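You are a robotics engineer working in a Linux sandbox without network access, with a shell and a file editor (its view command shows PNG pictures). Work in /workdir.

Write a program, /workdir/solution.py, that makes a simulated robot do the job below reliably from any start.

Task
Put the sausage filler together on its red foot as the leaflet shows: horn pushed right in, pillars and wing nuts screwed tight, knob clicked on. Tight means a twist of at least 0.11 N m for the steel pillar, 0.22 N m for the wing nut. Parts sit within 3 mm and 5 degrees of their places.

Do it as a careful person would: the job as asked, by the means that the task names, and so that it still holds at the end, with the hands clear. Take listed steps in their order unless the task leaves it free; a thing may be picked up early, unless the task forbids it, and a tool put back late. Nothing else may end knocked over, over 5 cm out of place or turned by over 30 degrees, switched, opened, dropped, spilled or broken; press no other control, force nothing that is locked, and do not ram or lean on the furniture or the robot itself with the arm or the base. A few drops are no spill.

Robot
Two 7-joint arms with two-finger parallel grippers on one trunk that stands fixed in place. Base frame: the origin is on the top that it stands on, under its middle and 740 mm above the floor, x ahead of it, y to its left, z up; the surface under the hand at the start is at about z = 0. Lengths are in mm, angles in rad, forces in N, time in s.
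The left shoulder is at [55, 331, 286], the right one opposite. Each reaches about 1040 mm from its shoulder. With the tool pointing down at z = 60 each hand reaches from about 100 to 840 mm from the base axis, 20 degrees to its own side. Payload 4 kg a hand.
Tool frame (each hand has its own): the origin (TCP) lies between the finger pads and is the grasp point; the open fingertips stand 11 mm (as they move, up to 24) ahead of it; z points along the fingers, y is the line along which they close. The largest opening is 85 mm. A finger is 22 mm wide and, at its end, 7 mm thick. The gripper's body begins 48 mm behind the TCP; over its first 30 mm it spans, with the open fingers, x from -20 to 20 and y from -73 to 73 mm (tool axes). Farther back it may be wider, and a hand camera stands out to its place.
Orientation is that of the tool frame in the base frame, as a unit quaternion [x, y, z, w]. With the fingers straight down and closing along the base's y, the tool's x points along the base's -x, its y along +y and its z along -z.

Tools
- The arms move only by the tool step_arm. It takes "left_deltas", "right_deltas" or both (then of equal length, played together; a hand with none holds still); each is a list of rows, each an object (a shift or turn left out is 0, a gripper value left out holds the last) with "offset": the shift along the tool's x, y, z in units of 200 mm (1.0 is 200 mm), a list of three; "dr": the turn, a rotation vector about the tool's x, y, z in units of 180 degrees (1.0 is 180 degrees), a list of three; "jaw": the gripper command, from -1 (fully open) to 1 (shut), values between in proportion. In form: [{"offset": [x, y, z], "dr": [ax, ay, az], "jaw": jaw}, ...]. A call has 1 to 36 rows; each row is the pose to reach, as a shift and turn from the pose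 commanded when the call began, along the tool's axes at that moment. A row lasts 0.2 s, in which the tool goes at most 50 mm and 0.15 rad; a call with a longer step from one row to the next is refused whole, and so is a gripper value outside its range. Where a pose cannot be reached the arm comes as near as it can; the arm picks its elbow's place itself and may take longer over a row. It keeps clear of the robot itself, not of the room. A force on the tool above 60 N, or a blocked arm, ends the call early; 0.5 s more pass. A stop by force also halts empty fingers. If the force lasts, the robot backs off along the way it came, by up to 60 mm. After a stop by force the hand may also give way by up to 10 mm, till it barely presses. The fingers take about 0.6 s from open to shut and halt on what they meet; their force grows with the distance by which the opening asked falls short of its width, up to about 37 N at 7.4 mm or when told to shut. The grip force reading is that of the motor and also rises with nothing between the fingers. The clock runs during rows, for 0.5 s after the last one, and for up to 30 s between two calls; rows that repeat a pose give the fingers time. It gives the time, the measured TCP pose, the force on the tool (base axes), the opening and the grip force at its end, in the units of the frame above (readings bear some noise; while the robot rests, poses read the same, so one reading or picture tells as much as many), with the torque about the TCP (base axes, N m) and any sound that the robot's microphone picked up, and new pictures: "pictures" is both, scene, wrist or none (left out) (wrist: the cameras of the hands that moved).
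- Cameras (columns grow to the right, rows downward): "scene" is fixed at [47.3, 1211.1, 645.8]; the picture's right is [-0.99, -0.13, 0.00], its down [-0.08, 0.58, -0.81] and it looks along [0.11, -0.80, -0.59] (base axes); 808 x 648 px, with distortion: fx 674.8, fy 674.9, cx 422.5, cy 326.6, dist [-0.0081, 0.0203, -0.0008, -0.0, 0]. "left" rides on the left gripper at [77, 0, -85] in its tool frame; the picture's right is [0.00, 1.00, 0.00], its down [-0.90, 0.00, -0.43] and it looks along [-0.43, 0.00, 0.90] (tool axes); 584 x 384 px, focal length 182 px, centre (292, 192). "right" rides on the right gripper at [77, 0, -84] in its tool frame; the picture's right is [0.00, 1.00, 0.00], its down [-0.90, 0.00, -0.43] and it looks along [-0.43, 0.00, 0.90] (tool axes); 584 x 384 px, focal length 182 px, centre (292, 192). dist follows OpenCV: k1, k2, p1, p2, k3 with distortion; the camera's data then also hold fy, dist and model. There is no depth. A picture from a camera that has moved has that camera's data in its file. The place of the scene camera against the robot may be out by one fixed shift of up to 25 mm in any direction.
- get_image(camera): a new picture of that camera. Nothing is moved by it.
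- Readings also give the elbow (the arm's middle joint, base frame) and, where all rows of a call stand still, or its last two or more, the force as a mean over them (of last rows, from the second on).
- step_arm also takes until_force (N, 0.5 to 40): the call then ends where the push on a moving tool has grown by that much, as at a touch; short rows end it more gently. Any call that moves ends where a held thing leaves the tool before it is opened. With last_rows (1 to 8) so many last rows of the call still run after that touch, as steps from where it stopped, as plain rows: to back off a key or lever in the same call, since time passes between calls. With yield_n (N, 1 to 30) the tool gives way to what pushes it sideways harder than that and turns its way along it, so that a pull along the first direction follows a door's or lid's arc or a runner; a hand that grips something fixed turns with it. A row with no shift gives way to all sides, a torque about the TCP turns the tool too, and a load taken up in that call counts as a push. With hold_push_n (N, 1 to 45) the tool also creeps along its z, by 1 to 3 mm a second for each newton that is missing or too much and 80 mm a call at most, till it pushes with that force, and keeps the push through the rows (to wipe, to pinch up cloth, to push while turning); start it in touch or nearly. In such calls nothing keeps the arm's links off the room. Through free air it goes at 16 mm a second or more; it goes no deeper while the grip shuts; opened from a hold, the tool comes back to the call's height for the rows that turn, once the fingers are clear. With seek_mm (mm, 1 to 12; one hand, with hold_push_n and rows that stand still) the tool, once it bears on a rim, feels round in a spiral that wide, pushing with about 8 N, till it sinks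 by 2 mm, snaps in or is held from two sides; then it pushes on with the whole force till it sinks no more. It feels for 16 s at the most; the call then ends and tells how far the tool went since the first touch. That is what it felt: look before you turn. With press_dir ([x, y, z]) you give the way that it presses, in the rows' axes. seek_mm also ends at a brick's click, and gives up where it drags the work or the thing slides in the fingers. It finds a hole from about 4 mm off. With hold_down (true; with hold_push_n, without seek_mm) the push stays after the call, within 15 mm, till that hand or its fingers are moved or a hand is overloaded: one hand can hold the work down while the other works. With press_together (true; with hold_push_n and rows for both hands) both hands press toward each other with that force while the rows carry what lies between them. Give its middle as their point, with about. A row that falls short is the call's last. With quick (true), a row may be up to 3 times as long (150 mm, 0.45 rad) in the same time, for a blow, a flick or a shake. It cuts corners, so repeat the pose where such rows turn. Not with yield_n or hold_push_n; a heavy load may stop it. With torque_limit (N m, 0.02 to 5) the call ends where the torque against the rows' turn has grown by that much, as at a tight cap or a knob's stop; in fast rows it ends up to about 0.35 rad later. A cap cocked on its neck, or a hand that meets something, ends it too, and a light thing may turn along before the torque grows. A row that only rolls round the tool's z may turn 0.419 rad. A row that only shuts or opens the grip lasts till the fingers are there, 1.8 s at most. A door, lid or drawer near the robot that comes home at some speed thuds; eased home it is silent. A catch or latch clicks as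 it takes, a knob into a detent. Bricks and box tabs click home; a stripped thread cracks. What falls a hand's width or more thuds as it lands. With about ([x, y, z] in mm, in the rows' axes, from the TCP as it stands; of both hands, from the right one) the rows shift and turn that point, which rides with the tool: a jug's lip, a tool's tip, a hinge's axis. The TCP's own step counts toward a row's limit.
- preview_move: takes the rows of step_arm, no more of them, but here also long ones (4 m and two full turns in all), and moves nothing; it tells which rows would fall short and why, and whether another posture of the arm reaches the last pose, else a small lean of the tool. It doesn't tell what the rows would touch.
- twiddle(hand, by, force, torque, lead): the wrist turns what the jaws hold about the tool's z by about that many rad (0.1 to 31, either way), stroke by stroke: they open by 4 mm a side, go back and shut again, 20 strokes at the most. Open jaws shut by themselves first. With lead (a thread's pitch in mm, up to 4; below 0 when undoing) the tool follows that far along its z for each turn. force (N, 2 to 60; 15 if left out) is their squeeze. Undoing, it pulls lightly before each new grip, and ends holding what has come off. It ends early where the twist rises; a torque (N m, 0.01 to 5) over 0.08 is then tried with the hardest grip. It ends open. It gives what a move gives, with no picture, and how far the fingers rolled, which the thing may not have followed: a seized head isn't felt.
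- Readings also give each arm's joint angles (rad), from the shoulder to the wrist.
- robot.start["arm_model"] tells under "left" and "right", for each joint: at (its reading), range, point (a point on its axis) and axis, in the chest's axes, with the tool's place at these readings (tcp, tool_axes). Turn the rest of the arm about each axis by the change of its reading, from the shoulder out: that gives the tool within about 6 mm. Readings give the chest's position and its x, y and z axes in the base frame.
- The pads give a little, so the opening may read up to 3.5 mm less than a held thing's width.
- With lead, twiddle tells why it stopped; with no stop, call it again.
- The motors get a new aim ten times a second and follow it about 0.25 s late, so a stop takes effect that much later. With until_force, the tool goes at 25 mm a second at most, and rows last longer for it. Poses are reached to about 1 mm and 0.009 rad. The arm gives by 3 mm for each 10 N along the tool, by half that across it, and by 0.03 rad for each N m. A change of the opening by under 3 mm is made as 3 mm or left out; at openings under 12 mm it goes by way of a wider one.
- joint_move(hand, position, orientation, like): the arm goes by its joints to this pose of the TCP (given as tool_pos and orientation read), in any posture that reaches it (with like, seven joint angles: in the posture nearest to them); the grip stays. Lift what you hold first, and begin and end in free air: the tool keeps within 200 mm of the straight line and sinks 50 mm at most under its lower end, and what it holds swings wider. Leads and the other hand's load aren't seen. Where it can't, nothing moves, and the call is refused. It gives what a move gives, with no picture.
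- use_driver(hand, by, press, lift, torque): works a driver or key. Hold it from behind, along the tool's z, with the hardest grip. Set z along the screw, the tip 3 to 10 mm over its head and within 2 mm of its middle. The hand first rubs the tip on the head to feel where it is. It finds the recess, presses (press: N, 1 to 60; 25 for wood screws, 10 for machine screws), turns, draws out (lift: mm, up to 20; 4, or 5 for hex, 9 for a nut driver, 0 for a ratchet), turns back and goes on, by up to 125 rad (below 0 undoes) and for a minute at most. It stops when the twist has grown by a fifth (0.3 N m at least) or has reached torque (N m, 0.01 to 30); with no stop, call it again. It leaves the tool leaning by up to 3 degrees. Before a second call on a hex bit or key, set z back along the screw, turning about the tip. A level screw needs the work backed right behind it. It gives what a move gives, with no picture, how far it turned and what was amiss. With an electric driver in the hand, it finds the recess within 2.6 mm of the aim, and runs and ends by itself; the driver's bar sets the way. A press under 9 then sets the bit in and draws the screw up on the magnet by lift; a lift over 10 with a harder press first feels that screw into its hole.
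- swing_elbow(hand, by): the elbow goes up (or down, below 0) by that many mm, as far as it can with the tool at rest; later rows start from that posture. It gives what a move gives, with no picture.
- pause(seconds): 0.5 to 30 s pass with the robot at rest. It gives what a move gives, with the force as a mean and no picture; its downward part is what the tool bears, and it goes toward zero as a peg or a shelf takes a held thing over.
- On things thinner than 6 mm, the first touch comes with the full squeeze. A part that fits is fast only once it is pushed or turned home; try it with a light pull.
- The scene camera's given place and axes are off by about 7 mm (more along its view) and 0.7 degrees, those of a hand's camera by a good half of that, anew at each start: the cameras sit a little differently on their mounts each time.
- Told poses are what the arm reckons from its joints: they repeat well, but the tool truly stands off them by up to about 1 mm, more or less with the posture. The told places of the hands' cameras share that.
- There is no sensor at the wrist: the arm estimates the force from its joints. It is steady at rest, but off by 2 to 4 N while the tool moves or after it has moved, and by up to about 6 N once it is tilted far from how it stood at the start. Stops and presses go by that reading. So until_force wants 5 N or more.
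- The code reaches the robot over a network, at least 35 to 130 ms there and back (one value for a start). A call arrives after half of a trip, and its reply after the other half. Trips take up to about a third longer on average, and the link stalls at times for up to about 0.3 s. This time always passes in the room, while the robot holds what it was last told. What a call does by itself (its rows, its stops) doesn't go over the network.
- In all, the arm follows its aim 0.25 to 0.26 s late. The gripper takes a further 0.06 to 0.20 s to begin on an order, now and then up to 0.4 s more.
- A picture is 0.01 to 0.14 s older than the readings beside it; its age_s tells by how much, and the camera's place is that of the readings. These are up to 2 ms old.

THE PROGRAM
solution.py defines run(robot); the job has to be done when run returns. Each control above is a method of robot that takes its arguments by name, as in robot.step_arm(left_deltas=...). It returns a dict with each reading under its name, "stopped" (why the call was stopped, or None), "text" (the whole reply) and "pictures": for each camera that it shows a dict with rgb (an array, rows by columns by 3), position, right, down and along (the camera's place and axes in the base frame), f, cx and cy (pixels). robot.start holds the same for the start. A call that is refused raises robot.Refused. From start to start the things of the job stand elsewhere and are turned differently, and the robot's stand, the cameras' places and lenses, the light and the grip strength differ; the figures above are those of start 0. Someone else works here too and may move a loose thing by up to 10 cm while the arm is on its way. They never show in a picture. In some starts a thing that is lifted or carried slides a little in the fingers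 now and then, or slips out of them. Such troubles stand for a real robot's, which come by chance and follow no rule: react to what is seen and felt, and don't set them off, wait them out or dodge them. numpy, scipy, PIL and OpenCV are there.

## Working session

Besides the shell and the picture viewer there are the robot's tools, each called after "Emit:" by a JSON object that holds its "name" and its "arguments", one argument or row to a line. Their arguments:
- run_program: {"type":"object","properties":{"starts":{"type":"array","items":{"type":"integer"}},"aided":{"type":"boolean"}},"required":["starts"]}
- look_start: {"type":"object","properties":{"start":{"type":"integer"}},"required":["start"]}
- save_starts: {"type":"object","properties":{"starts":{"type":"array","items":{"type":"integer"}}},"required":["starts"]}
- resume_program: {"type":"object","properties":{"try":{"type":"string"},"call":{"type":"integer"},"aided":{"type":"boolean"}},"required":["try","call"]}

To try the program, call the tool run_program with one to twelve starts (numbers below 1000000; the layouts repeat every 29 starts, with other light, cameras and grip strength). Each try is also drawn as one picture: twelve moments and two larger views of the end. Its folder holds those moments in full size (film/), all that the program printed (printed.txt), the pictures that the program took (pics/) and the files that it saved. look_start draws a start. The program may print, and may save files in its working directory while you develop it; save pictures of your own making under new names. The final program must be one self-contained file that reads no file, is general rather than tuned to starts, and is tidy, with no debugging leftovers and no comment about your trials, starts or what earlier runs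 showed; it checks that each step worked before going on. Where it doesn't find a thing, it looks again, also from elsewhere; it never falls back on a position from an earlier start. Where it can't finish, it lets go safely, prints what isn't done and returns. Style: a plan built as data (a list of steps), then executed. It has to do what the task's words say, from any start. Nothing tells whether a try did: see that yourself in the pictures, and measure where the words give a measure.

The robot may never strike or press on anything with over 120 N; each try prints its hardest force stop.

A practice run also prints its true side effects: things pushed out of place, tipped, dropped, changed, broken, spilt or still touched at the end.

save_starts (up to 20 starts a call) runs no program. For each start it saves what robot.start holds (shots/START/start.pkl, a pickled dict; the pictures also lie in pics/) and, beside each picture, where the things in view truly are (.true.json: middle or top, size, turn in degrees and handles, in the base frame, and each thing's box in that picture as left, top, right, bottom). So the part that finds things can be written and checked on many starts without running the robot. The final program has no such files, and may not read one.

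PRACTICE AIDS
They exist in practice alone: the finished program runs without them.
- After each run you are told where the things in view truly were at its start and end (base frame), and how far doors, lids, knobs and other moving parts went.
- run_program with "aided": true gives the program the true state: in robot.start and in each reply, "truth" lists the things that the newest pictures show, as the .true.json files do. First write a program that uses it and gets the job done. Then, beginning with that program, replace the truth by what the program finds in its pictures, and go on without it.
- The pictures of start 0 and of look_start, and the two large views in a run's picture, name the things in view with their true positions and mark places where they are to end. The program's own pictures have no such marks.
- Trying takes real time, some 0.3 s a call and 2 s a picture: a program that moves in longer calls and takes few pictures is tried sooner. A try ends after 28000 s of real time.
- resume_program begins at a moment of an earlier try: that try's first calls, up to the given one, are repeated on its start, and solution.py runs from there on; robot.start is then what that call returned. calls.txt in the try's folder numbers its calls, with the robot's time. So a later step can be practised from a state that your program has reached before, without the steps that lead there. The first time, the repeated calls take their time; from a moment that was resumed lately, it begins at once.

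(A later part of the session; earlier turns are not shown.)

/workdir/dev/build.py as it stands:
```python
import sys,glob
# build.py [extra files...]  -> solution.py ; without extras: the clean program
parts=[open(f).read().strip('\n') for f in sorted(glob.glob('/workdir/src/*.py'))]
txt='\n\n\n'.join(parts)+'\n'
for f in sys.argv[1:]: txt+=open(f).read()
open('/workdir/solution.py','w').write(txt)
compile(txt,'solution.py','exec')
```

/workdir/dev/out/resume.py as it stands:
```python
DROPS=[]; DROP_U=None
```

```bash
cd /workdir && cat src/70_job.py
```

```text
# ------------------------------------------------------------------ moving about

OVER_PARTS = 178.0
HELD_FAST = np.array([2, 0.3, 0.4, 0.005, 0.03, 0.02])
HELD_LOOSELY = np.array([5, 0.3, 5, 0.005, 0.2, 0.02])


@dataclass
class Cargo:
    """A part in the fingers, with its pose in the tool's axes."""

    part: Part
    grip: Grip
    held: Pose


class Hands:
    """Looks, takes and carries, with one arm at a time while the other waits at the side."""

    def __init__(self, rig, bench):
        self.rig, self.bench = rig, bench
        self.arm = self.cargo = None
        self.feet = {}

    def bulk(self):
        """Points on the hand and on what it holds, in the tool's axes."""
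        if not self.cargo:
            return hand_points(WIDEST)
        return np.vstack([hand_points(self.cargo.grip.opening), self.cargo.held.apply(self.cargo.part.kind.shape.edges[:, :3])])

    def free_level(self, poses, floor):
        """The lowest height at which the hand and what it holds clear the floor and all things at these poses."""
        room, points = self.bench.room(self.cargo and self.cargo.part), self.bulk()
        lack = max(max(room.overlap(placed, 20) + 25, floor - placed[:, 2].min())
                   for placed in (pose.apply(points) for pose in poses))
        return min(HIGH + 20, poses[0].p[2] + lack)

    def fly_over(self, goal):
        """Go to the pose, or as low over it as is free: with a part low, with an empty hand above all loose parts."""
        arm, (height, floor) = self.arm, (goal.p[2], OVER_TABLE) if self.cargo else (HIGH - 70, OVER_PARTS)
        level = self.free_level(arm.way(arm.pose.at_height(height), goal.at_height(height)), floor)
        start = min(level + arm.sag, HIGH + 20)
        if arm.pose.p[2] < start - 5:
            arm.rise(start)
        if not self.cargo and arm.opening < WIDEST - 2:
            arm.grip(WIDEST)
        arm.swing(goal.at_height(max(level, goal.p[2])))

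    def descend(self, goal):
        """Go straight down to the pose, on guard for a touch."""
        if self.arm.feel(goal.moved(4 * Z), 9, pace=5):
            raise Trouble(f"something is in the way at {self.arm.pose.p.round()}")
        self.arm.move(goal)

    def park(self):
        arm = self.arm
        self.fly_over(arm.perch(arm.shoulder + 570 * heading(1.2 * arm.outward)).moved(40 * Z))

    def use(self, arm):
        if self.arm not in (None, arm):
            self.park()
        self.arm = arm

    def sweep(self, arm, shift):
        """Pictures from a zigzag along this arm's half of the table."""
        self.use(arm)
        views = []
        for k, y in enumerate(np.arange(-30, 900, 60)):
            go = arm.move if k % 5 else self.fly_over
            go(Pose(np.array([310 + shift + 25 * (-1) ** k, arm.outward * y, HIGH + 10]),
                    pointing_down(arm.outward * PI / 2, -max(0, y - 600) / 600)))
            views.append(arm.look())
        return views

    def circle(self, arm, point):
        """Pictures from four sides, with the hand as low over the point as is safe."""
        self.use(arm)
        poses = [arm.perch(point, roll) for roll in (-2.3, -0.8, 0.8, 2.3)]
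        level, views = self.free_level(poses, OVER_PARTS), []
        for pose in poses:
            self.fly_over(pose.at_height(level))
            views.append(arm.look())
        return views

    def check_place(self, part, view, least=SEEN):
        before = part.middle
        shown = self.bench.confirm(part, [view], least)
        if part.lost or part.distance(before) > 8:
            raise Trouble(f"the {part.kind.name} is not where it was")
        return shown

    def glance(self, wanted, least=SEEN):
        """See that this part and the tall ones near the hand still stand where they did; tells how well it shows."""
        view = self.arm.look()
        for part in self.bench.loose(wanted):
            corners = part.pose.apply(part.kind.shape.corners)
            if corners[:, 2].max() > 40 and part.distance(view.tool.p) < 180 and view.shows(corners).mean() > 0.9:
                self.check_place(part, view)
        return self.check_place(wanted, view, least)

    def take(self, move):
        arm, part, pinch = move.arm, move.part, move.grip.pinch
        self.use(arm)
        self.fly_over(move.start @ move.grip.tool)
        part.pose = move.start
        shown = self.glance(part)
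        arm.move((part.pose @ move.grip.tool).at_height(arm.pose.p[2]), move.grip.opening)
        self.descend((part.pose @ move.grip.tool).moved(45 * Z))
        self.glance(part, max(SEEN, shown / 2))
        try:
            self.descend(part.pose @ move.grip.tool)
            arm.grip(pinch.squeeze)
            if abs(arm.opening - pinch.width) > 3:
                raise Trouble(f"the grip on the {part.kind.name} reads {arm.opening} mm")
        except Trouble:
            self.bench.give_up(part)
            raise
        meant, actual = move.grip.tool.inverse(), arm.pose.inverse() @ part.pose
        slide = (actual.apply(pinch.point) - meant.apply(pinch.point)) * (1, 0, 1)
        held = meant.nudged(np.r_[slide, turn_of(actual.R @ meant.R.T) * Y], np.array(pinch.point))
        self.cargo = Cargo(part, move.grip, held)

    def holds(self):
        pinch = self.cargo and self.cargo.grip.pinch
        return pinch and self.arm.opening > max(pinch.squeeze + 1.2, pinch.width / 2)

    def see_cargo(self):
        """Find how the part sits in the fingers, in which it may have slid; tells whether it shows."""
        view, cargo = self.arm.look(), self.cargo

        def from_guess(drop, spread=HELD_LOOSELY):
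            return fit(cargo.part.kind.shape, (view.tool @ cargo.held).moved(-drop * Z), [view], spread,
                       (4, 3, 2, 1.5, 1.5), view.tool.R, cargo.grip.pinch.point)

        fast, slid = from_guess(0, HELD_FAST), best_of(map(from_guess, (0, 5, 10)))
        seen = slid if slid.support > max(CLEARLY_SEEN, 1.35 * fast.support) else fast
        if seen.support > SEEN:
            cargo.held = view.tool.inverse() @ seen.pose
        return best_of([fast, slid]).support > SEEN

    def carry_over(self, pose):
        """Bring the part over this pose by the way on which it would fall least far."""
        arm = self.arm
        airway = Airway(arm, self.bulk(), arm.pose, pose @ self.cargo.held.inverse())
        first, second = airway.lowest(self.bench, self.cargo.part)
        arm.follow([first[0].at_height(max(first[0].p[2], arm.pose.p[2])), *first[1:]])
        self.fly_over(second[0])
        arm.follow(second)
        if not self.holds():
            raise Trouble("the fingers are empty")

    def let_go(self, pose):
        self.arm.grip(self.cargo.grip.opening)
        self.cargo.part.pose, self.cargo = pose, None

    def set_down(self, pose):
        """Lower the part till it touches, and let go."""
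        self.carry_over(pose)
        early = self.arm.feel(pose.moved(16 * Z) @ self.cargo.held.inverse(), 9, pace=5)
        if not early:
            self.see_cargo()
            self.arm.feel(pose.moved(-30 * Z) @ self.cargo.held.inverse(), 5)
        self.let_go(pose)
        if early:
            raise Trouble("the part touched down too soon")


# ------------------------------------------------------------------ fitting

PITCH, CATCH_TURN = 1.25, 3.0
ATTEMPTS = 12
SPIRAL = [0.72 * np.sqrt(k) * heading(2.4 * k) for k in range(1, 50)]
HOPS = [0.012 * Z, -0.012 * Z, *SPIRAL[:16], 0.024 * Z, -0.024 * Z, *SPIRAL[16:]]  # two shifts and a turn


class Job(Hands):
    def __init__(self, robot, plan):
        rig = Rig(robot)
        shoulders = [arm.shoulder for arm in rig.arms]
        super().__init__(rig, Bench([step.kind for step in plan], rig.readings["chest position"], shoulders))
        self.plan, self.planner, self.missing, self.doubts = plan, None, [], []

    def get_bearings(self):
        """Find the foot, true up the hands' cameras on it, find the parts and chart all else."""
        bench, foot = self.bench, self.bench.foot
        for self.arm in reversed(self.rig.arms):
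            self.park()
        for shift in (0, -40, 40):
            sweeps = {arm: self.sweep(arm, shift) for arm in self.rig.arms}
            views = sum(sweeps.values(), [])
            bench.search(Overview(views, (310, 0), (200, 760)), [foot])
            if not foot.lost:
                break
        else:
            raise Trouble("the foot is not to be seen")
        bench.chart(sweeps.values())
        for arm in reversed(self.rig.arms):
            if foot.distance(arm.shoulder) < 700:
                near = [view for view in sweeps[arm] if foot.distance(view.camera().p) < 200]
                foot.pose = self.feet[arm] = fit(FOOT, foot.pose, self.circle(arm, foot.pose.p) + near, ON_TABLE,
                                                 (12, 8, 6, 4, 3, 2, 1.5, 1.5), lens=arm.lens).pose
        bench.search(self.kit_overview(views), bench.parts)
        bench.chart(sweeps.values())
        assembly = [(KINDS[step.kind].shape, foot.pose @ step.seat.moved(k * step.entry * step.out))
                    for step in self.plan for k in (0, 1)]
        self.planner = Planner(bench, list(self.feet), assembly)

    def kit_overview(self, views):
        foot = self.bench.foot
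        return Overview([view for view in views if foot.distance(view.camera().p) < 620], (280, foot.pose.p[1]), (300, 450))

    def look_round(self, point, step=None):
        """Check the things near the point, and look for those that are lost there and on the step's seat."""
        arm = min(self.feet, key=lambda arm: length((arm.perch(point).p - point)[:2]) + 20 * (arm is not self.arm))
        bench, views = self.bench, self.circle(arm, point)
        for part in bench.parts[1:]:
            if step and part.lost and part.pose and part.kind.name == step.kind and step.out is Z:
                seat = self.feet[arm] @ step.seat
                if part.distance(seat.p) < 30:
                    bench.seek_on_seat(part, seat, step.entry, views)
            elif not part.lost and not part.fitted and part.distance(point) < 150:
                bench.confirm(part, views)
        bench.search(Overview(views, point, (230, 230), bench.things()), bench.parts, strayed=True)

    def recover(self, step):
        """After trouble: put down what the hand holds, and look where things have gone."""
        place, dropped = self.arm.pose.p, self.cargo and not self.holds()
        if dropped:
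            self.cargo.part.lost = True
            self.let_go(self.bench.landing(self.cargo.part, self.arm.pose @ self.cargo.held))
        elif self.cargo:
            self.see_cargo()
            self.set_down(self.planner.spot_for(self.arm, self.cargo))
        else:
            self.arm.grip(max(self.arm.opening, min(self.arm.opening + 12, 40)))
        self.look_round(place, step if dropped and not step.drop else None)
        for part in self.bench.parts:
            if part.lost and part.pose and part.distance(place) > 100:
                self.look_round(part.middle)
            part.pose = None if part.lost else part.pose

    def find(self, name):
        """Sweep the table anew for parts that have gone missing; there has to be a loose one of this kind."""
        bench = self.bench

        def at_hand():
            return any(part.kind.name == name for part in bench.loose())

        for shift in (-40, 40):
            if not at_hand() or any(part.lost and part not in self.missing for part in bench.parts[2:]):
                views = sum((self.sweep(arm, shift) for arm in self.feet), [])
                overview = Overview(views, (300, bench.foot.pose.p[1]), (360, 700), bench.things())
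                bench.search(overview, bench.parts, strayed=True)
        self.missing = [part for part in bench.parts if part.lost]
        if not at_hand():
            bench.letdowns.clear()
            raise Trouble(f"no loose {name} is to be seen")

    def insert(self, step, seat):
        """Feel the part into its seat, and step aside a little wherever it catches."""
        arm, out, across = self.arm, self.feet[self.arm].R @ step.out, self.feet[self.arm].R[:, 1]
        self.carry_over(seat.moved(step.entry * out))
        self.descend(seat.moved(step.entry * out + 14 * Z) @ self.cargo.held.inverse())
        if not self.see_cargo():
            raise Trouble(f"the {step.kind} does not show in the fingers")
        to_tool = self.cargo.held.inverse()
        if step.threaded and -to_tool.R[2, 2] < np.cos(0.1):
            raise Trouble(f"the {step.kind} sits askew in the fingers")
        aim, centre, gap, hops, rim = seat, seat, step.entry, iter(HOPS), 0
        for lift in (8, 4):
            arm.move(aim.moved(gap * out + lift * Z) @ to_tool)
        while True:
            arm.move(aim.moved(gap * out) @ to_tool)
            for force in (step.force, 2.5 * step.force):
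                arm.feel(aim.moved(-3 * out) @ to_tool, force)
                short = ((arm.pose @ self.cargo.held).p - seat.p) @ out
                if not step.proud < short < step.snug:
                    break
            rim = max(rim, short)
            if short < max(step.proud, rim - 2.5) and self.catch_thread() if step.threaded else short < step.proud:
                return
            if short < gap - 15:
                centre, hops, rim = aim, iter(HOPS), short
            gap, hop = max(rim, step.proud) + 4, next(hops, None)
            arm.move(arm.pose.moved(((step.entry if hop is None else gap) + 4 - short) * out))
            if hop is None:
                raise Trouble(f"the {step.kind} does not go in")
            aim = centre.nudged(np.r_[hop[0] * across + hop[1] * np.cross(across, out), hop[2] * out])
            arm.move(aim.moved((gap + 4) * out) @ to_tool)

    def catch_thread(self):
        """Give the part its first half turn under a light push; tells whether it then holds a pull."""
        arm, foot_of_part = self.arm, self.cargo.held.p
        arm.play(line(arm.pose, arm.pose.nudged(np.r_[0, 0, 0, -CATCH_TURN * Z], foot_of_part), about=foot_of_part), hold_push_n=8)
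        pressed = arm.pose
        arm.feel(pressed.moved(7 * Z), 18, pace=1.5)
        return arm.pose.p[2] < pressed.p[2] + 1.0

    def tighten_pillar(self, part, grip):
        self.arm.move(Pose((part.pose @ grip.tool).p + 3 * Z, pointing_down(self.arm.pose.yaw)))
        for _ in range(5):
            reply = self.rig.call("twiddle", hand=self.arm.side, by=28, force=20, torque=0.3, lead=PITCH)
            if "rose to the torque" in reply["text"] and reply["fingers rolled"] < 0.06:
                return
        raise Trouble("the pillar does not come tight")

    def tighten_nut(self, part, grip):
        """Half turns with a wide new grip for each, till the wings force the fingers apart, which takes 0.4 N m."""
        arm = self.arm
        for stroke in range(14):
            arm.grip(48)
            arm.spin(PI)
            arm.move(Pose((part.pose @ grip.tool).p + max(0, 5 - stroke * PITCH / 2) * Z, pointing_down(arm.pose.yaw)))
            arm.grip(0)
            snug, halfway, wary = arm.opening, arm.pose.yaw - PI / 2, stroke > 7
            if abs(snug - grip.pinch.width) > 2:
                raise Trouble("the wings are not between the fingers")
            for _ in range(30):
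                left = PI / 2 + wrap(arm.pose.yaw - halfway)
                if left < 0.06:
                    break
                wary |= arm.spin(-0.12 if wary else -left, torque_limit=0.45)
                if arm.opening > snug + 0.8:
                    part.pose = upright(*part.pose.p, arm.pose.yaw)
                    return arm.grip(grip.opening)
        raise Trouble("the wing nut does not come tight")

    def press_ring(self, part, _):
        """Push it down the spigot with a fingertip on either side, first on the line along which it was held."""
        arm = self.arm
        held = arm.pose.yaw - wrap(arm.pose.yaw - self.feet[arm].yaw - PI / 4, PI / 2)
        across = held + np.copysign(PI / 2, wrap(arm.perch(part.pose.p).yaw - held))
        for force, yaw in product((9, 16), (held, across)):
            down = Pose(part.pose.apply(RING.corners.max(0) * Z) + fingertip(55) * Z, pointing_down(yaw))
            self.fly_over(down)
            arm.move(down.at_height(arm.pose.p[2]), 46)
            self.descend(down.moved(26 * Z))
            arm.feel(down, 6)
            for opening in (46, 51, 55):
                arm.play([down.at_height(arm.pose.p[2])] * 6, opening, hold_push_n=force)
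            short = arm.pose.p[2] - down.p[2]
            arm.grip(66)
            if short < -4:
                raise Absence("the ring is not to be felt on the spigot")
            if short < 2:
                return
        raise Trouble("the ring does not go down the spigot")

    def press_knob(self, part, _):
        arm = self.arm
        over = Pose(part.pose.apply(KNOB.corners.max(0) * Z) + (fingertip(0) + 5) * Z, pointing_down(arm.pose.yaw))
        arm.move(arm.pose.at_height(over.p[2] + 20))
        arm.move(over.moved(20 * Z), 0)
        self.descend(over)
        for push in (12, 24, 36, 45):
            arm.play([arm.pose] * 6, hold_push_n=push)
            if self.rig.snaps:
                return
        raise Trouble("the knob does not click")

    def shows_in_place(self, part):
        """Whether the part is seen where it belongs, from more sides if the first picture leaves doubt."""
        arm = self.arm
        arm.rise(max(arm.pose.p[2] + 30, self.free_level([arm.pose], 0)))
        arm.grip(WIDEST)
        for look in (lambda: [arm.look()], lambda: self.circle(arm, part.middle)):
            seen = locate(part.kind, part.pose, look(), (6, 4, 2.5, 1.5, 1.5), self.bench.screens(part), ON_SEAT)
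            if seen.support > FAIRLY_SEEN and length(seen.pose.apply(part.kind.shape.middle) - part.middle) < 4:
                return True
        return False

    def follow_up(self, part, doubt):
        """After a failed check: fit the part anew if it lies on the table, else leave it and note the doubt."""
        seat = part.pose
        part.fitted, part.lost = False, True
        self.look_round(seat.p)
        if not part.lost or isinstance(doubt, Absence):
            raise doubt
        part.pose, part.fitted, part.lost = seat, True, False
        self.doubts.append(str(doubt))

    def carry_out(self, step):
        """Make the next move for this step; tells whether it was the one that fits the part."""
        self.find(step.kind)
        move = self.planner.next_move(step)
        self.planner.setbacks[move.part, move.arm, id(move.grip)] += 0.5
        self.rig.snaps = 0
        try:
            self.take(move)
        except Hindrance:
            self.planner.setbacks[move.part, move.arm] += EXTRA_MOVE / 2
            raise
        if not move.fits:
            self.set_down(move.end)
            return False
        seat = self.feet[self.arm] @ self.bench.foot.pose.inverse() @ move.end
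        try:
            self.insert(step, seat)
        except Trouble:
            fell_on_seat = not self.holds() and length(((self.arm.pose @ self.cargo.held).p - seat.p)[:2]) < 15
            if not (step.drop and fell_on_seat):
                raise
        self.let_go(upright(*seat.p, (self.arm.pose @ self.cargo.held).yaw))
        move.part.fitted = True
        try:
            if step.secure:
                step.secure(self, move.part, move.grip)
            if not self.shows_in_place(move.part):
                raise Trouble(f"the {step.kind} does not show in its place")
        except Trouble as doubt:
            self.follow_up(move.part, doubt)
        return True

    def do(self, step):
        troubles, upset = 0, False
        for _ in range(3 * ATTEMPTS):
            try:
                if upset:
                    self.recover(step)
                    upset = False
                if self.carry_out(step):
                    return
            except Trouble as trouble:
                print(f"{step.kind}: {trouble}")
                troubles, upset = troubles + 1, True
                if troubles == ATTEMPTS:
                    break
        raise Trouble(f"the {step.kind} could not be fitted")

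    def withdraw(self):
        """Put down whatever the hand still holds, and take it out of the way."""
        with suppress(Trouble):
            if self.holds():
                self.set_down(self.planner.spot_for(self.arm, self.cargo))
        with suppress(Trouble):
            if self.holds():
                self.arm.feel(self.arm.pose.at_height(0), 5, pace=5)
                self.let_go(self.arm.pose @ self.cargo.held)
        with suppress(Trouble):
            if self.arm:
                self.park()
```

```bash
cd /workdir && cat src/60_moves.py src/65_airway.py src/90_plan.py
```

```text
# ------------------------------------------------------------------ choosing moves

STEEPEST = 1.06
CROWDING = {20: 0.0, 12: 0.3, 6: 1.0, 2: 3.0}
EXTRA_MOVE = 4.0
PLAYS = (12, 6)  # how much wider than the part the fingers open

TILTS = np.radians([*range(-180, 180, 15), -22.5, -7.5, 7.5, 22.5])
SHIFTS = np.array([*product(np.arange(-8, 9.0), [0], np.arange(0, -20, -0.25))])

Grip = namedtuple("Grip", "pinch tilt tool opening lever flaw")
Move = namedtuple("Move", "part arm grip start end fits")


def is_feasible(tool):
    return -tool.R[2, 2] > np.cos(STEEPEST) and abs(tool.R[2, 1]) < 0.1


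@cache
def grips(kind, play):
    """The tool's poses on such a part, in the part's axes, shifted where the fingers would meet the table."""
    found = []
    for pinch, flip, tilt in product(kind.pinches, (0, PI), TILTS):
        axes, opening = pointing_down(pinch.yaw + flip, tilt), round(pinch.width + play)
        tool = Pose(pinch.point + (pinch.bite - fingertip(pinch.width)) * axes[:, 2], axes)
        tips = np.outer((-11, 11), X) + fingertip(pinch.width) * Z
        depths = np.minimum(pinch.bite + SHIFTS[:, 2], 11 - np.abs(SHIFTS[:, 0]))
        flaws = np.maximum(min(pinch.bite, 4) - depths, 0) + np.abs(SHIFTS) @ (0.03, 0, 0.01)
        lying = [pose for pose in (kind.resting(rest) @ tool for rest in kind.rests) if is_feasible(pose)]
        clear = [pose.apply(tips)[:, 2].min() + SHIFTS @ pose.R[2] > 1.99 for pose in lying]
        for k in {np.argmin(flaws + 99 * ~(first & second)) for first, second in product(clear, clear)}:
            shifted = tool @ upright(*SHIFTS[k])
            if flaws[k] < 4.5 and not touches_hand(shifted.inverse().apply(kind.shape.edges[:, :3]), opening):
                found.append(Grip(pinch, abs(tilt), shifted, opening, kind.shape.middle - pinch.point, flaws[k]))
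    return found


def reach_points(grip):
    """The hand on its way to a grip: still open, and as far down as the closing fingers will come."""
    return hand_points(grip.opening) + (fingertip(grip.pinch.width) - fingertip(grip.opening)) * Z


class Planner:
    """Weighs arms and grips for taking a part to its seat, if need be by way of a free spot."""

    def __init__(self, bench, arms, assembly):
        self.bench, self.arms, self.assembly = bench, arms, assembly
        self.setbacks, self.play = Counter(), PLAYS[0]

    def effort(self, arm, grip, pose, room, step=None):
        """What it costs to have the hand on the part at this pose, which is on the table or at a step's seat."""
        tool, threaded = pose @ grip.tool, step and step.threaded
        if not is_feasible(tool) or step and grip.tilt > grip.pinch.lean:
            return np.inf
        slack = arm.slack(tool, bool(threaded))
        if slack < 0:
            return np.inf
        points = tool.apply(reach_points(grip))
        if step:
            out = self.bench.foot.pose.R @ step.out
            slack = min(slack, arm.slack(tool.moved(step.entry * out)))
            points = np.vstack([points + step.drop * out, points + step.entry * out])
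        if slack < 0 or points[:, 2].min() < 1:
            return np.inf
        crowding = next((cost for margin, cost in CROWDING.items() if room.overlap(points, margin) < 0), np.inf)
        unbalanced = length((pose.R @ grip.lever)[:2]) / 40
        leaning = (12 if step else 4) * np.arccos(min(-tool.R[2, 2], 1)) ** 2
        return crowding + unbalanced + leaning + grip.flaw / 2 + 6 * max(0, 0.25 - slack)

    def options(self, kind, poses, room, step=None):
        """For each arm and grip, the least effort over the poses, and which pose has it."""
        efforts = np.array([[self.effort(arm, grip, pose, room, step) for pose in poses]
                            for arm, grip in product(self.arms, grips(kind, self.play))])
        return efforts.min(1), [poses[k] for k in efforts.argmin(1)]

    def set_downs(self, part, rests):
        """Poses on free spots, out of the way of the filler to come."""
        room = self.bench.room(extra=self.assembly + self.bench.posts)
        for lying in [part.kind.resting(rest) for rest in rests if not rest.floor]:
            yaws = np.radians(range(0, 360 // len(part.kind.alike(lying)), 30))
            yield from self.bench.free_spots(room, part.kind.shape, [upright(0, 0, 0, yaw) @ lying for yaw in yaws])

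    def spot_for(self, arm, cargo):
        """Where to put down a part that is in the fingers."""
        room = self.bench.room(cargo.part, extra=self.bench.posts)
        grip = cargo.grip._replace(tool=cargo.held.inverse())
        poses = [pose for spot in self.set_downs(cargo.part, cargo.part.kind.rests) for pose in cargo.part.kind.alike(spot)]
        efforts = [self.effort(arm, grip, pose, room) + length(pose.p - arm.pose.p) / 200 - 3 * pose.R[2, 2] for pose in poses]
        if min(efforts, default=np.inf) == np.inf:
            poses = cargo.part.kind.alike(cargo.part.pose)
            efforts = [self.effort(arm, grip, pose, room) for pose in poses]
        if min(efforts) == np.inf:
            raise Trouble(f"there is no room to put the {cargo.part.kind.name} down")
        return poses[np.argmin(efforts)]

    def detour(self, part, spot, shunned):
        """What counts against a spot: a long way round, and being near points where the hand will need room."""
        nearness = sum(max(0, 170 - length((spot.p - point)[:2])) for point in shunned)
        return (part.distance(spot.p) + self.bench.foot.distance(spot.p)) / 500 + nearness / 40

    def first_move(self, part, step, ignored=(), shunned=()):
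        """The effort and the first move of the best way to the step's seat, or without a step to a free spot."""
        kind, room = part.kind, self.bench.room(part, *ignored, extra=self.bench.posts)
        choices = list(product(self.arms, grips(kind, self.play)))
        taking, starts = self.options(kind, kind.alike(part.pose), room)
        taking = taking + [self.setbacks[part, arm] + self.setbacks[part, arm, id(grip)] for arm, grip in choices]
        if step:
            seats = spun(self.bench.foot.pose @ step.seat, step.ways or kind.symmetry)
            last, ends = self.options(kind, seats, room, step)
            entering = self.bench.foot.pose @ step.seat.moved(step.entry * step.out)
            if room.overlap(entering.apply(kind.shape.edges[:, :3]), 4) > -2:
                last = last + np.inf
        else:
            last, ends = np.array([0 if grip.tilt == 0 <= grip.pinch.lean else np.inf for _, grip in choices]), None
        stops = [(last, ends, 0.0)] if step else []
        if not step or (taking + last).min() > EXTRA_MOVE:
            rests = kind.rests[:1] if part.pose.R[2, 2] > 0.8 else kind.rests
            spots = [self.options(kind, kind.alike(pose), room) for pose in self.set_downs(part, rests)]
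            onward = [EXTRA_MOVE + (efforts + last).min() for efforts, _ in spots]
            for (efforts, poses), direct in zip(spots, onward):
                relayed = [EXTRA_MOVE + (efforts + other).min() + rest for (other, _), rest in zip(spots, onward)]
                stops.append((efforts + self.detour(part, poses[0], shunned), poses, min(direct, *relayed)))
        ways = [((taking + efforts).min() + rest, (taking + efforts).argmin(), poses) for efforts, poses, rest in stops]
        effort, k, poses = min(ways, key=lambda way: way[0], default=(np.inf, 0, starts))
        return effort, Move(part, *choices[k], starts[k], poses[k], poses is ends)

    def clearing_move(self, part, step):
        """The effort and the move that take the nearest loose part that is in this one's way to a free spot."""
        ends = [part.middle] + ([self.bench.foot.pose.apply(step.seat.p + step.entry * step.out)] if step else [])
        near = sorted(self.bench.loose(part), key=lambda other: min(map(other.distance, ends)))[:6]
        for count, other in enumerate(near, 1):
            if self.first_move(part, step, near[:count])[0] < np.inf:
                return self.first_move(other, None, shunned=ends)
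        return np.inf, None

    def unblocked_move(self, parts, step):
        """The best first move of one of these parts, or else one that clears its way."""
        for self.play, choose in product(PLAYS, (self.first_move, self.clearing_move)):
            effort, move = min((choose(part, step) for part in parts), key=lambda way: way[0])
            if effort < np.inf:
                return move
        raise Trouble(f"there is no room to move the {parts[0].kind.name}")

    def next_move(self, step):
        """What to move next for this step; parts that it would shut in are shifted first."""
        candidates = [part for part in self.bench.loose() if part.kind.name == step.kind]
        seated = (candidates[0].kind.shape, self.bench.foot.pose @ step.seat)
        before = self.bench.room(*self.bench.loose(), extra=self.bench.posts)
        after = before.with_things([seated])
        for part in self.bench.loose(*candidates[:len(candidates) == 1]):
            if part.distance(seated[1].p) < 200:
                now, later = [self.options(part.kind, part.kind.alike(part.pose), room)[0].min() for room in (before, after)]
                covered = Room().with_things([seated]).overlap(part.pose.apply(part.kind.shape.edges[:, :3]), 6) > 0
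                if covered or later > now + 2:
                    return self.unblocked_move([part], None)
        return self.unblocked_move(candidates, step)
# ------------------------------------------------------------------ carrying low

OVER_TABLE = 25.0
MESH, MESH_ANGLE = 12.0, 0.03
CLOSE, ROOMY = 13, 26


class Airway:
    """A mesh of places round an arm's shoulder, for finding the way on which a held part stays lowest."""

    def __init__(self, arm, points, start, goal):
        self.arm, self.points, self.start, self.goal = arm, points, start, goal
        (first, _), (azimuth, radius) = self.polar(start), self.polar(goal)
        steps = (np.sort([first - azimuth, 0]) + (-0.5, 0.5)) // MESH_ANGLE
        self.azimuths, self.radii = azimuth + MESH_ANGLE * np.arange(*steps), np.arange(radius % MESH + 60, 860, MESH)
        self.nodes = np.array([*product(self.azimuths, self.radii)])
        self.places = np.array([arm.shoulder[:2] + radius * heading(azimuth)[:2] for azimuth, radius in self.nodes])
        self.links = KDTree(self.nodes / (MESH_ANGLE, MESH)).query_pairs(1.5, output_type="ndarray").T

    def polar(self, pose):
        way = pose.p - self.arm.shoulder
        return bearing(way), length(way[:2])

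    def swung(self, pose, azimuth, radius):
        """The pose carried round the shoulder and out from it."""
        place = self.arm.shoulder + radius * heading(azimuth)
        return Pose(place, turn((azimuth - self.polar(pose)[0]) * Z) @ pose.R).at_height(pose.p[2])

    def levels(self, pose, room, margin):
        """For each node, how high the tool has to be there."""
        offsets = self.points @ self.swung(pose, 0, 0).R.T
        offsets = offsets[np.argsort(offsets[:, 2])]
        offsets = offsets[np.unique(offsets[:, :2] // 6, axis=0, return_index=True)[1]]
        spokes = [(offsets[:, None] + np.outer(self.radii, X)) @ turn(azimuth * Z).T + self.arm.shoulder
                  for azimuth in self.azimuths]
        floors = np.maximum(room.grown(margin) + 15, OVER_TABLE)
        return np.concatenate([(floors[Room.cells(spoke)] - offsets[:, 2]).max(1) for spoke in spokes])

    def risks(self, pose, room, area):
        """For each node, how much it counts against a way: the height of a fall, foreign ground, the arm's limits."""
        lowest = (self.points @ pose.R[2]).min()
        azimuth, _ = self.polar(pose)
        slack = [self.arm.slack(self.swung(pose, azimuth, radius).at_height(OVER_TABLE - lowest)) for radius in self.radii]
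        strain = 5000 * np.tile(np.maximum(0.1 - np.array(slack), 0), len(self.azimuths))
        return self.levels(pose, room, ROOMY) + lowest + 30 + 100 * (area.find_simplex(self.places) < 0) + strain

    def ways_from(self, pose, levels, risks):
        """The cost of the best way from the pose to each node, and a function that gives the poses along one."""
        a, b = self.links
        costs = (length(self.places[a] - self.places[b]) + abs(levels[a] - levels[b])) * (risks[a] + risks[b])
        totals, previous = dijkstra(csr_array((costs, (a, b)), shape=2 * levels.shape), directed=False,
                                    indices=length(self.places - pose.p[:2]).argmin(), return_predecessors=True)

        def poses_back_from(node):
            path = [node]
            while previous[path[-1]] >= 0:
                path.append(previous[path[-1]])
            stops = [self.swung(pose, *self.nodes[node]) for node in path[:-1:2]] + [pose]
            heights = [min(levels[path[k:k + 3]].max(), HIGH + 20) for k in range(0, len(path), 2)]
            return [end.at_height(height) for ends, height in zip(pairwise(stops + [pose]), heights) for end in ends]
        return totals, poses_back_from

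    def lowest(self, bench, part):
        """The way as two stretches of poses, between which the tool turns on the spot; it shuns foreign things."""
        room = Room(np.maximum(bench.room(part).heights, bench.others.grown(10)))
        crowded, area = room.with_things(bench.posts), bench.kit_area
        (outward, first), (onward, second) = [
            self.ways_from(pose, self.levels(pose, room, CLOSE), self.risks(pose, crowded, area))
            for pose in (self.start, self.goal)]
        turning = np.max([self.risks(pose, crowded, area) for pose in self.arm.way(self.start, self.goal, 8)], axis=0)
        node = np.argmin(outward + onward + 600 * turning)
        return first(node)[::-1], second(node)
# ------------------------------------------------------------------ the plan

Step = namedtuple("Step", [
    "kind", "seat",  # the kind of part, and its seat on the foot
    "entry",  # how far out it is lined up
    "proud",  # how far out it may stop when it has gone in
    "secure",  # what makes it fast
    "threaded",
    "ways",  # in how many positions round its axis it may go on, if not in all that look alike
    "drop",  # how far out the hand has to let go
    "force",  # the push that feels it in
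    "snug",  # from how far out it may need a firmer push
    "out"], defaults=[None, False, 0, 0, 6, 0, Z])

PLAN = [
    Step("horn", upright(-89, 0, 21.5), 34, 3, force=8, out=-X),
    Step("pillar", upright(0, -STUD_SPAN, BOSS_TOP), 15, 6, Job.tighten_pillar, threaded=True, ways=ROUND),
    Step("pillar", upright(0, STUD_SPAN, BOSS_TOP), 15, 6, Job.tighten_pillar, threaded=True, ways=ROUND),
    Step("ring", upright(0, 0, SHOULDER, PI / 4), 27, 19.5, Job.press_ring, ways=4, drop=17),
    Step("barrel", upright(0, 0, 63), 20, 6, force=9),
    Step("piston", upright(0, 0, SPIGOT_TOP), 86, 15),
    Step("crossbar", upright(0, 0, 154, PI / 2), 60, 8),
    Step("nut", upright(0, -STUD_SPAN, 168), 14, 12, Job.tighten_nut, threaded=True, ways=ROUND),
    Step("nut", upright(0, STUD_SPAN, 168), 14, 12, Job.tighten_nut, threaded=True, ways=ROUND),
    Step("buffer", upright(0, 0, 168), 46, 10, snug=32),
    Step("knob", upright(0, 0, 193), 21, 6, Job.press_knob),
]


def run(robot):
    job, left = Job(robot, PLAN), list(PLAN)
    try:
        job.get_bearings()
        while left:
            job.do(left[0])
            print(f"{left.pop(0).kind}: done")
    except Trouble as trouble:
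        print(f"Stopped, as {trouble}. Not done: {', '.join(step.kind for step in left)}.")
    job.withdraw()
    for doubt in job.doubts:
        print(f"Perhaps not done: {doubt}.")
```

```bash
cd /workdir && cat src/20_parts.py; cat dev/go.sh dev/st.py
```

```text
# ------------------------------------------------------------------ the kit

STUD_SPAN = 62.0
SOCKET_FACE, SOCKET_HEIGHT = -62.0, 34.0
BOSS_TOP, STUD_TOP, SHOULDER, SPIGOT_TOP = 30.0, 37.5, 55.0, 75.0
BLOCK_TOP, PIN_SPAN = 16.0, 30.0


def wing(side):
    outline = [(7.3, 1.8), (18.8, 8.4), (18.8, 20.5), (12.5, 20.5), (7.3, 10)]
    return Solid(*[np.array([(side * x, y, z) for x, z in outline]) for y in (-1.8, 1.8)])


FOOT = Shape(
    box((-46, 46), (-87.7, 87.7), (0, 9.5)),
    rod(34, 9.5, SHOULDER, outlined=False),
    rod(25.9, SHOULDER, SPIGOT_TOP - 2),
    hole(9, SPIGOT_TOP),
    rod(15, SOCKET_FACE, -30, at=(0, SOCKET_HEIGHT), along=X),
    *[rod(12, 9.5, BOSS_TOP, at=(0, y), outlined=False) for y in (-STUD_SPAN, STUD_SPAN)],
    *[rod(3.8, BOSS_TOP, STUD_TOP, at=(0, y), sides=16) for y in (-STUD_SPAN, STUD_SPAN)],
    *[rod(6, 9.5, 14, at=(x, y), sides=6) for x in (-33, 33) for y in (-75, 75)])
HORN = Shape(rod(5.7, -51, 1.5, 8.2, at=(0, 12.5), along=X),
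             rod(14.6, 1.5, 27, sides=6, at=(0, 12.5), along=X),
             rod(9.1, 27, 51, at=(0, 12.5), along=X))
PILLAR = Shape(rod(9.7, 0, 10), rod(7.6, 10, 93), rod(9.9, 93, 123.3, sides=6),
               rod(3.8, 123.3, 144.4, sides=16))
BLOCK = Shape(box((-60, 60), (-30, 30), (0, BLOCK_TOP)))
RING = Shape(rod(30, 0, 8), hole(26.3, 8))
BARREL = Shape(rod(29, 0, 90), hole(26, 90))
PISTON = Shape(rod(25.6, 0, 14), rod(6, 14, 132, sides=16))
CROSSBAR = Shape(box((-78, 78), (-14, 14), (0, 14)), hole(6.6, 14),
                 *[hole(4.5, 14, at=(x, 0), sides=16) for x in (-STUD_SPAN, STUD_SPAN)])
NUT = Shape(rod(9.1, 0, 10), hole(4.2, 10, sides=16), wing(1), wing(-1), spacing=1.5)
BUFFER = Shape(rod(13, 0, 14), hole(7.4, 14))
KNOB = Shape(rod(13.8, 0, 20.5), rod(21, 20.5, 30), rod(21, 30, 33, 16), smooth=True)

ROUND = 24

# A way to lie: the turn from upright, the height at which the outline shows best, what it stands on.
Rest = namedtuple("Rest", "tilt level floor", defaults=[0.0])


class Pinch(namedtuple("Pinch", "point bite width lean squeeze yaw", defaults=[-1.0, 0.0, 0.0])):
    """A way to grip: the point between the pads, how far the fingertips pass it, the width there, the
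    most that the tool may lean when it fits the part (below 0: the grip is only for righting the part),
    the opening asked for, and the turn from closing along y."""

@dataclass(frozen=True, eq=False)
class Kind:
    """A kind of thing. Its tint is how it stands out from the table: lighter, redder, yellower."""

    name: str
    shape: Shape
    tint: tuple
    symmetry: int
    rests: tuple
    pinches: tuple = ()

    def resting(self, rest):
        """Its pose when it lies that way with its middle over the origin."""
        R = turn(rest.tilt)
        lowest = (self.shape.corners @ R[2]).min()
        return Pose(np.r_[-(R @ self.shape.middle)[:2], rest.floor - lowest], R)

    def settled(self, pose):
        """The pose out of the table, and rolled so that its y is level where that makes no difference."""
        if self.symmetry > 2 and not pose.stands:
            pose = pose @ upright(0, 0, 0, np.arctan2(-pose.R[2, 1], -pose.R[2, 0]))
        return pose.moved(max(0, -pose.apply(self.shape.corners)[:, 2].min()) * Z)

    def is_round(self, pose):
        return self.symmetry == ROUND and pose.stands

    def alike(self, pose):
        """The poses that cannot be told from this one and leave the same side down."""
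        return spun(pose, self.symmetry if pose.stands else 1)


RED, ORANGE, BRASS, WOOD = (0, 0.94, -0.29), (0.2, 0.3, 0.35), (0.1, -0.12, 0.48), (0.3, -0.14, 0)
WHITE, STEEL, DARK = (0.65, -0.5, -0.6), (0.3, -0.4, -0.5), (-0.6, -0.15, -0.3)
UP, OVER = 0 * Y, PI / 2 * Y

KINDS = {kind.name: kind for kind in [
    Kind("foot", FOOT, RED, 1, (Rest(UP, 16),)),
    Kind("block", BLOCK, WOOD, 2, (Rest(UP, 16),)),
    Kind("horn", HORN, WHITE, 1, (Rest(UP, 12),), (Pinch((13, 0, 12.5), 10, 28.9, 1), Pinch((-22, 0, 12.5), 6, 15))),
    Kind("pillar", PILLAR, STEEL, 6, (Rest(UP, 120), Rest(UP, 136, BLOCK_TOP), Rest(OVER, 10)),
         (Pinch((0, 0, 108), 24, 17.5, 0), Pinch((0, 0, 76), 6, 15.2), Pinch((0, 0, 34), 6, 15.2))),
    Kind("ring", RING, ORANGE, ROUND, (Rest(UP, 6),), (Pinch((0, 28.2, 4), 0.5, 5.3, 0),)),
    Kind("barrel", BARREL, STEEL, ROUND, (Rest(UP, 88), Rest(OVER, 30)),
         (Pinch((0, 0, 72), 8, 57.3, 1), Pinch((0, 0, 30), 8, 57.3))),
    Kind("piston", PISTON, WHITE, ROUND, (Rest(UP, 12), Rest(1.735 * Y, 20)),
         (Pinch((0, 0, 116), 20, 12, 1), Pinch((0, 0, 50), 10, 12))),
    Kind("crossbar", CROSSBAR, RED, 2, (Rest(UP, 12),), (Pinch((0, 0, 7), 5, 28.1, 1), Pinch((40, 0, 7), 5, 28.1))),
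    Kind("nut", NUT, BRASS, 2, (Rest(UP, 12), Rest(PI / 2 * X, 10), Rest(PI * X, 16)),
         (Pinch((0, 0, 15), 4, 3.9, 0), Pinch((0, 0, 6), 4, 18.2), Pinch((0, 0, 14), 6, 37.6, yaw=PI / 2),
          Pinch((0, 0, 9), 4, 37.6, yaw=PI / 2))),
    Kind("buffer", BUFFER, DARK, ROUND, (Rest(UP, 12), Rest(OVER, 13)),
         (Pinch((0, 0, 7), 5, 23.5, 0.6, squeeze=21),)),
    Kind("knob", KNOB, WOOD, ROUND, (Rest(UP, 28), Rest(PI * Y, 14), Rest(1.17 * Y, 20)),
         (Pinch((0, 0, 24.5), 7.5, 42.1, 0.6),))]}


@dataclass(eq=False)
class Part:
    """A thing on the table, where it was last seen."""

    kind: Kind
    pose: Pose = None
    lost: bool = True
    fitted: bool = False

    @property
    def middle(self):
        return self.pose.apply(self.kind.shape.middle)

    @property
    def thing(self):
        return self.kind.shape, self.pose

    def lookalikes(self):
        """Poses that look much like this one from above: of a lying part, slid along and turned end for end."""
        if self.pose.stands:
            return [self.pose]
        ends = [self.pose.nudged(np.r_[0, 0, 0, yaw * Z], self.kind.shape.middle) for yaw in (0, PI)]
        return [pose.moved(along * pose.R[:, 2] * (1, 1, 0)) for pose in ends for along in range(-24, 25, 8)]

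    def holds(self, point):
        return self.kind.shape.holds(self.pose.inverse().apply(point), 6)

    def distance(self, point):
        return length((self.middle - point)[:2])
#!/bin/bash
# [DROPS=0,1] go.sh            -> harness build; go.sh RUN STEP -> resume build, prints the call number
cd /workdir
echo "DROPS=[$DROPS]; DROP_U=${U:-None}" > dev/out/resume.py
if [ -n "$1" ]; then d=$(ls -d /workdir/runs/${1/:/_start}*); echo "RESUME=('$d',$2)" >> dev/out/resume.py; basename $d; grep "STEP $2 " $d/spy.txt; fi
python3 dev/build.py dev/spy.py dev/x4.py dev/out/resume.py dev/x5.py
from lib import *
class _R:
    Refused=KeyError
def job_at(run,k):
    d=run_dir(run); r=_R(); r.start=pickle.load(open(d+'/start.pkl','rb')); job=Job(r,PLAN); b=job.bench; st=pickle.load(open(f'{d}/state{k}.pkl','rb'))
    for p,(pose,p.lost,p.fitted) in zip(b.parts,st['parts']): p.pose=pose and Pose(*pose)
    b.others=Room(st['others'].astype(np.float32)); b.kit_area=Delaunay(st['area'])
    for a in job.rig.arms:
        if a.side in st['feet']: job.feet[a]=Pose(*st['feet'][a.side])
    job.planner=Planner(b,list(job.feet),[(KINDS[s.kind].shape,b.foot.pose@s.seat.moved(j*s.entry*s.out)) for s in PLAN for j in (0,1)])
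    return job
def mapimg(job,xs=(-50,620),half=450,z=1):
    R=job.bench.room(extra=job.bench.posts).heights; y=int(job.bench.foot.pose.p[1]); ys=(y-half,y+half)
    h=R[int((xs[0]+300)/2):int((xs[1]+300)/2),int((ys[0]+1300)/2):int((ys[1]+1300)/2)][::-1,::-1]
    im=cv2.applyColorMap(np.clip(h*1.2+20,0,255).astype(np.uint8),cv2.COLORMAP_JET); im[h<0]=40
    for x in range(0,750,100): cv2.putText(im,str(x),(0,int((xs[1]-x)/2)),0,0.35,(255,255,255))
    for y in range(-900,1000,100): cv2.putText(im,str(y),(int((ys[1]-y)/2)-8,12),0,0.35,(255,255,255))
    return im
def why(job,part):
    pl=job.planner; room=job.bench.room(part,extra=job.bench.posts); rows=[]
    for arm,g in product(pl.arms,grips(part.kind,pl.play)):
        for pose in part.kind.alike(part.pose):
            t=pose@g.tool
            if is_feasible(t):
                pts=t.apply(reach_points(g))
                if pts[:,2].min()>1: rows.append((arm.side[0],part.kind.pinches.index(g.pinch),round(np.degrees(g.tilt)),round(arm.slack(t),2),round(room.overlap(pts,2)),round(pl.effort(arm,g,pose,room),1)))
    return rows
```

```bash
cd /workdir; grep -n "STEP" runs/061_start100/spy.txt | head -20; cat dev/log.py | head -40; cat dev/x4.py
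```

```text
119:   # =========== STEP 0 horn at spy call 90
242:   # =========== STEP 1 pillar at spy call 157
296:   # =========== STEP 2 pillar at spy call 187
348:   # =========== STEP 3 ring at spy call 217
467:   # =========== STEP 4 barrel at spy call 295
514:   # =========== STEP 5 piston at spy call 323
558:   # =========== STEP 6 crossbar at spy call 348
606:   # =========== STEP 7 nut at spy call 377
739:   # =========== STEP 8 nut at spy call 488
873:   # =========== STEP 9 buffer at spy call 600
925:   # =========== STEP 10 knob at spy call 632
import sys,glob,re
def rd(a):
    n,_,s=a.partition(':'); return glob.glob(f'/workdir/runs/{int(n):03d}_start{s or chr(42)}')[0]
d=rd(sys.argv[1])
L=open(d+'/spy.txt').read().split('\n')
a,b=(int(sys.argv[2]),int(sys.argv[3])) if len(sys.argv)>3 else (0,10**9)
mode=sys.argv[4] if len(sys.argv)>4 else 'all'
k=0
for l in L:
    m=re.match(r'(\d+) ',l)
    if m: k=int(m.group(1))
    if not a<=k<=b: continue
    if m and (mode=='notes' or ('get_image' in l)): continue
    l=l.replace('step_arm ','').replace("'left_deltas'",'L').replace("'right_deltas'",'R').replace("'",'').replace(', ',',').replace('np.float64','')
    l=re.sub(r',like.*?\}','}',l); l=re.sub(r' +',' ',l)
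    print((f'{k}' if not m else '')+l[:330])

NAME={'red foot':'foot','pillar block':'block','white filling horn':'horn','steel pillar':'pillar','orange seal ring':'ring','steel barrel':'barrel','white piston':'piston','red crossbar':'crossbar','wing nut':'nut','rubber buffer':'buffer','wooden push knob':'knob'}
def note(*a): print('   #',*a,file=_SPY.log,flush=True)
def vs_truth(name,pose):
    sh=KINDS[name].shape; m=pose.apply(sh.middle)
    T=[t for t in _SPY.truth or [] if NAME.get(t['name'])==name]
    if not T: return 'no truth'
    t=min(T,key=lambda t:length(m-t['centre']))
    return f"err {m-t['centre']} yaw {np.degrees(pose.yaw):.1f}/{t['yaw']} tilt {np.degrees(np.arccos(min(1,pose.R[2,2]))):.1f}/{t.get('tilt')} z0 {t.get('foot_top_z')}"
_fit=fit; _quiet=[0]
def fit(shape,pose,views,*a,**k):
    f=_fit(shape,pose,views,*a,**k)
    if not _quiet[0]:
        name=[n for n,kd in KINDS.items() if kd.shape is shape][0]
        note('fit',name,f'n={len(views)} sup={f.support:.2f} moved',f.pose.apply(shape.middle)-pose.apply(shape.middle),vs_truth(name,f.pose))
    return f
def _wrap(cls,name,before=None,after=None):
    g=getattr(cls,name)
    def h(self,*a,**k):
        note('>',name,before(self,*a,**k) if before else '')
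        r=g(self,*a,**k)
        if after: note('<',name,after(self,r,*a))
        return r
    setattr(cls,name,h)
_ex=Bench.examine; _S=[]
def _e(self,sg,*a):
    r=_ex(self,sg,*a); _S.append((r.part.kind.name,round(float(r.rating),2),round(float(sg.rating),2),*r.part.middle.round().astype(int).tolist())); return r
Bench.examine=_e
_search=Bench.search
def _s(self,ov,parts,**k):
    lost=[p for p in parts if p.lost]; _quiet[0]=1; _search(self,ov,parts,**k); _quiet[0]=0
    for n in {s[0] for s in _S}: note('sightings',n,sorted([s[1:] for s in _S if s[0]==n])[::-1][:4])
    _S.clear()
    for p in lost: note('search',p.kind.name,'LOST' if p.lost else (p.middle.round(),vs_truth(p.kind.name,p.pose)))
Bench.search=_s
_conf=Bench.confirm
def _c(self,part,views,*a):
    before=part.middle; _quiet[0]=1; s=_conf(self,part,views,*a); _quiet[0]=0
    note('confirm',part.kind.name,f'n={len(views)}',f'LOST {s:.2f}' if part.lost else f'sup={s:.2f} moved {part.middle-before}',vs_truth(part.kind.name,part.pose))
    return s
Bench.confirm=_c
_wrap(Hands,'take',lambda s,m:f'{m.part.kind.name} {m.arm.side} tilt {np.degrees(m.grip.tilt):.0f} fits {m.fits} {m.start.p}->{m.end.p}')
for _n in ('carry_over','set_down','let_go','circle','see_cargo'): _wrap(Hands,_n)
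for _n in ('insert','recover','look_round','shows_in_place'): _wrap(Job,_n)
_wrap(Job,'catch_thread',after=lambda s,r:r)
_feel=Arm.feel
def _f(self,goal,force,pace=2.0):
    r=_feel(self,goal,force,pace); c=_JOB.cargo
    note('feel',r,'short',self.pose.p-goal.p,(self.pose@c.held).p if c else ''); return r
Arm.feel=_f
_init=Job.__init__
def _i(self,*a):
    global _JOB
    _JOB=self; _init(self,*a)
Job.__init__=_i
def _state():
    b=_JOB.bench
    return dict(parts=[(p.pose and tuple(p.pose),p.lost,p.fitted) for p in b.parts],others=b.others.heights,first=[(p.kind.name,tuple(p.pose)) for p in b.first_places],area=b.kit_area.points,
        lens=[(a.lens.error,[(tuple(t),tuple(c)) for t,c in a.lens.sightings]) for a in _JOB.rig.arms],feet={a.side:tuple(p) for a,p in _JOB.feet.items()},arm=_JOB.arm.side)
_do=Job.do; _k=[0]
def _d(self,step):
    k=[i for i,s in enumerate(PLAN) if s is step][0]
    st=_state(); st['others']=st['others'].astype(np.float16); _pk.dump(st,open(f'state{k}.pkl','wb')); note('=========== STEP',k,step.kind,'at spy call',_SPY.n)
    _do(self,step)
Job.do=_d
_print=print
def print(*a,**k):
    _print(*a,**k)
    if 'file' not in k: _print('   ##',*a,file=_SPY.log,flush=True)
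_run=run
def _survey_files(d):
    import glob; return sorted(glob.glob(d+'/r0*.pkl'))[:32]
def run(robot):
    global _SPY
    _SPY=Spy(robot)
    if RESUME:
        d,k=RESUME; st=_pk.load(open(f'{d}/state{k}.pkl','rb')) if isinstance(d,str) else d
        _SPY.start.setdefault('arm_model',_pk.load(open(f'{d}/start.pkl','rb'))['arm_model'])
        def gb(job):
            b=job.bench
            for p,(pose,p.lost,p.fitted) in zip(b.parts,st['parts']): p.pose=pose and Pose(*pose)
            b.others=Room(st['others'].astype(np.float32)); b.kit_area=Delaunay(st['area'])
            for a,(e,s) in zip(job.rig.arms,st['lens']):
                a.lens.error=e
                for t,c in s: a.lens.note(Pose(*t),Pose(*c))
                if a.side in st['feet']: job.feet[a]=Pose(*st['feet'][a.side])
                if a.side==st['arm']: job.arm=a
            b.first_places=[Part(KINDS[n],Pose(*p)) for n,p in st['first']]
            for f in _survey_files(d):
                side,pic=list(_pk.load(open(f,'rb'))['pictures'].items())[0]; ln=job.rig.arms[side=='right'].lens
                cam=Pose(np.array(pic['position'],float),Rotation.from_matrix(np.c_[pic['right'],pic['down'],pic['along']]).as_matrix())
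                b.survey.append(View(pic,ln,cam.moved(-ln.offset)@ln.mount.inverse(),85))
            job.planner=Planner(b,list(job.feet),[(KINDS[s.kind].shape,b.foot.pose@s.seat.moved(j*s.entry*s.out)) for s in PLAN for j in (0,1)])
            do=job.do; job.do=lambda step: None if [i for i,s in enumerate(PLAN) if s is step][0]<k else do(step)
        Job.get_bearings=gb
    _run(_SPY)
RESUME=None
```

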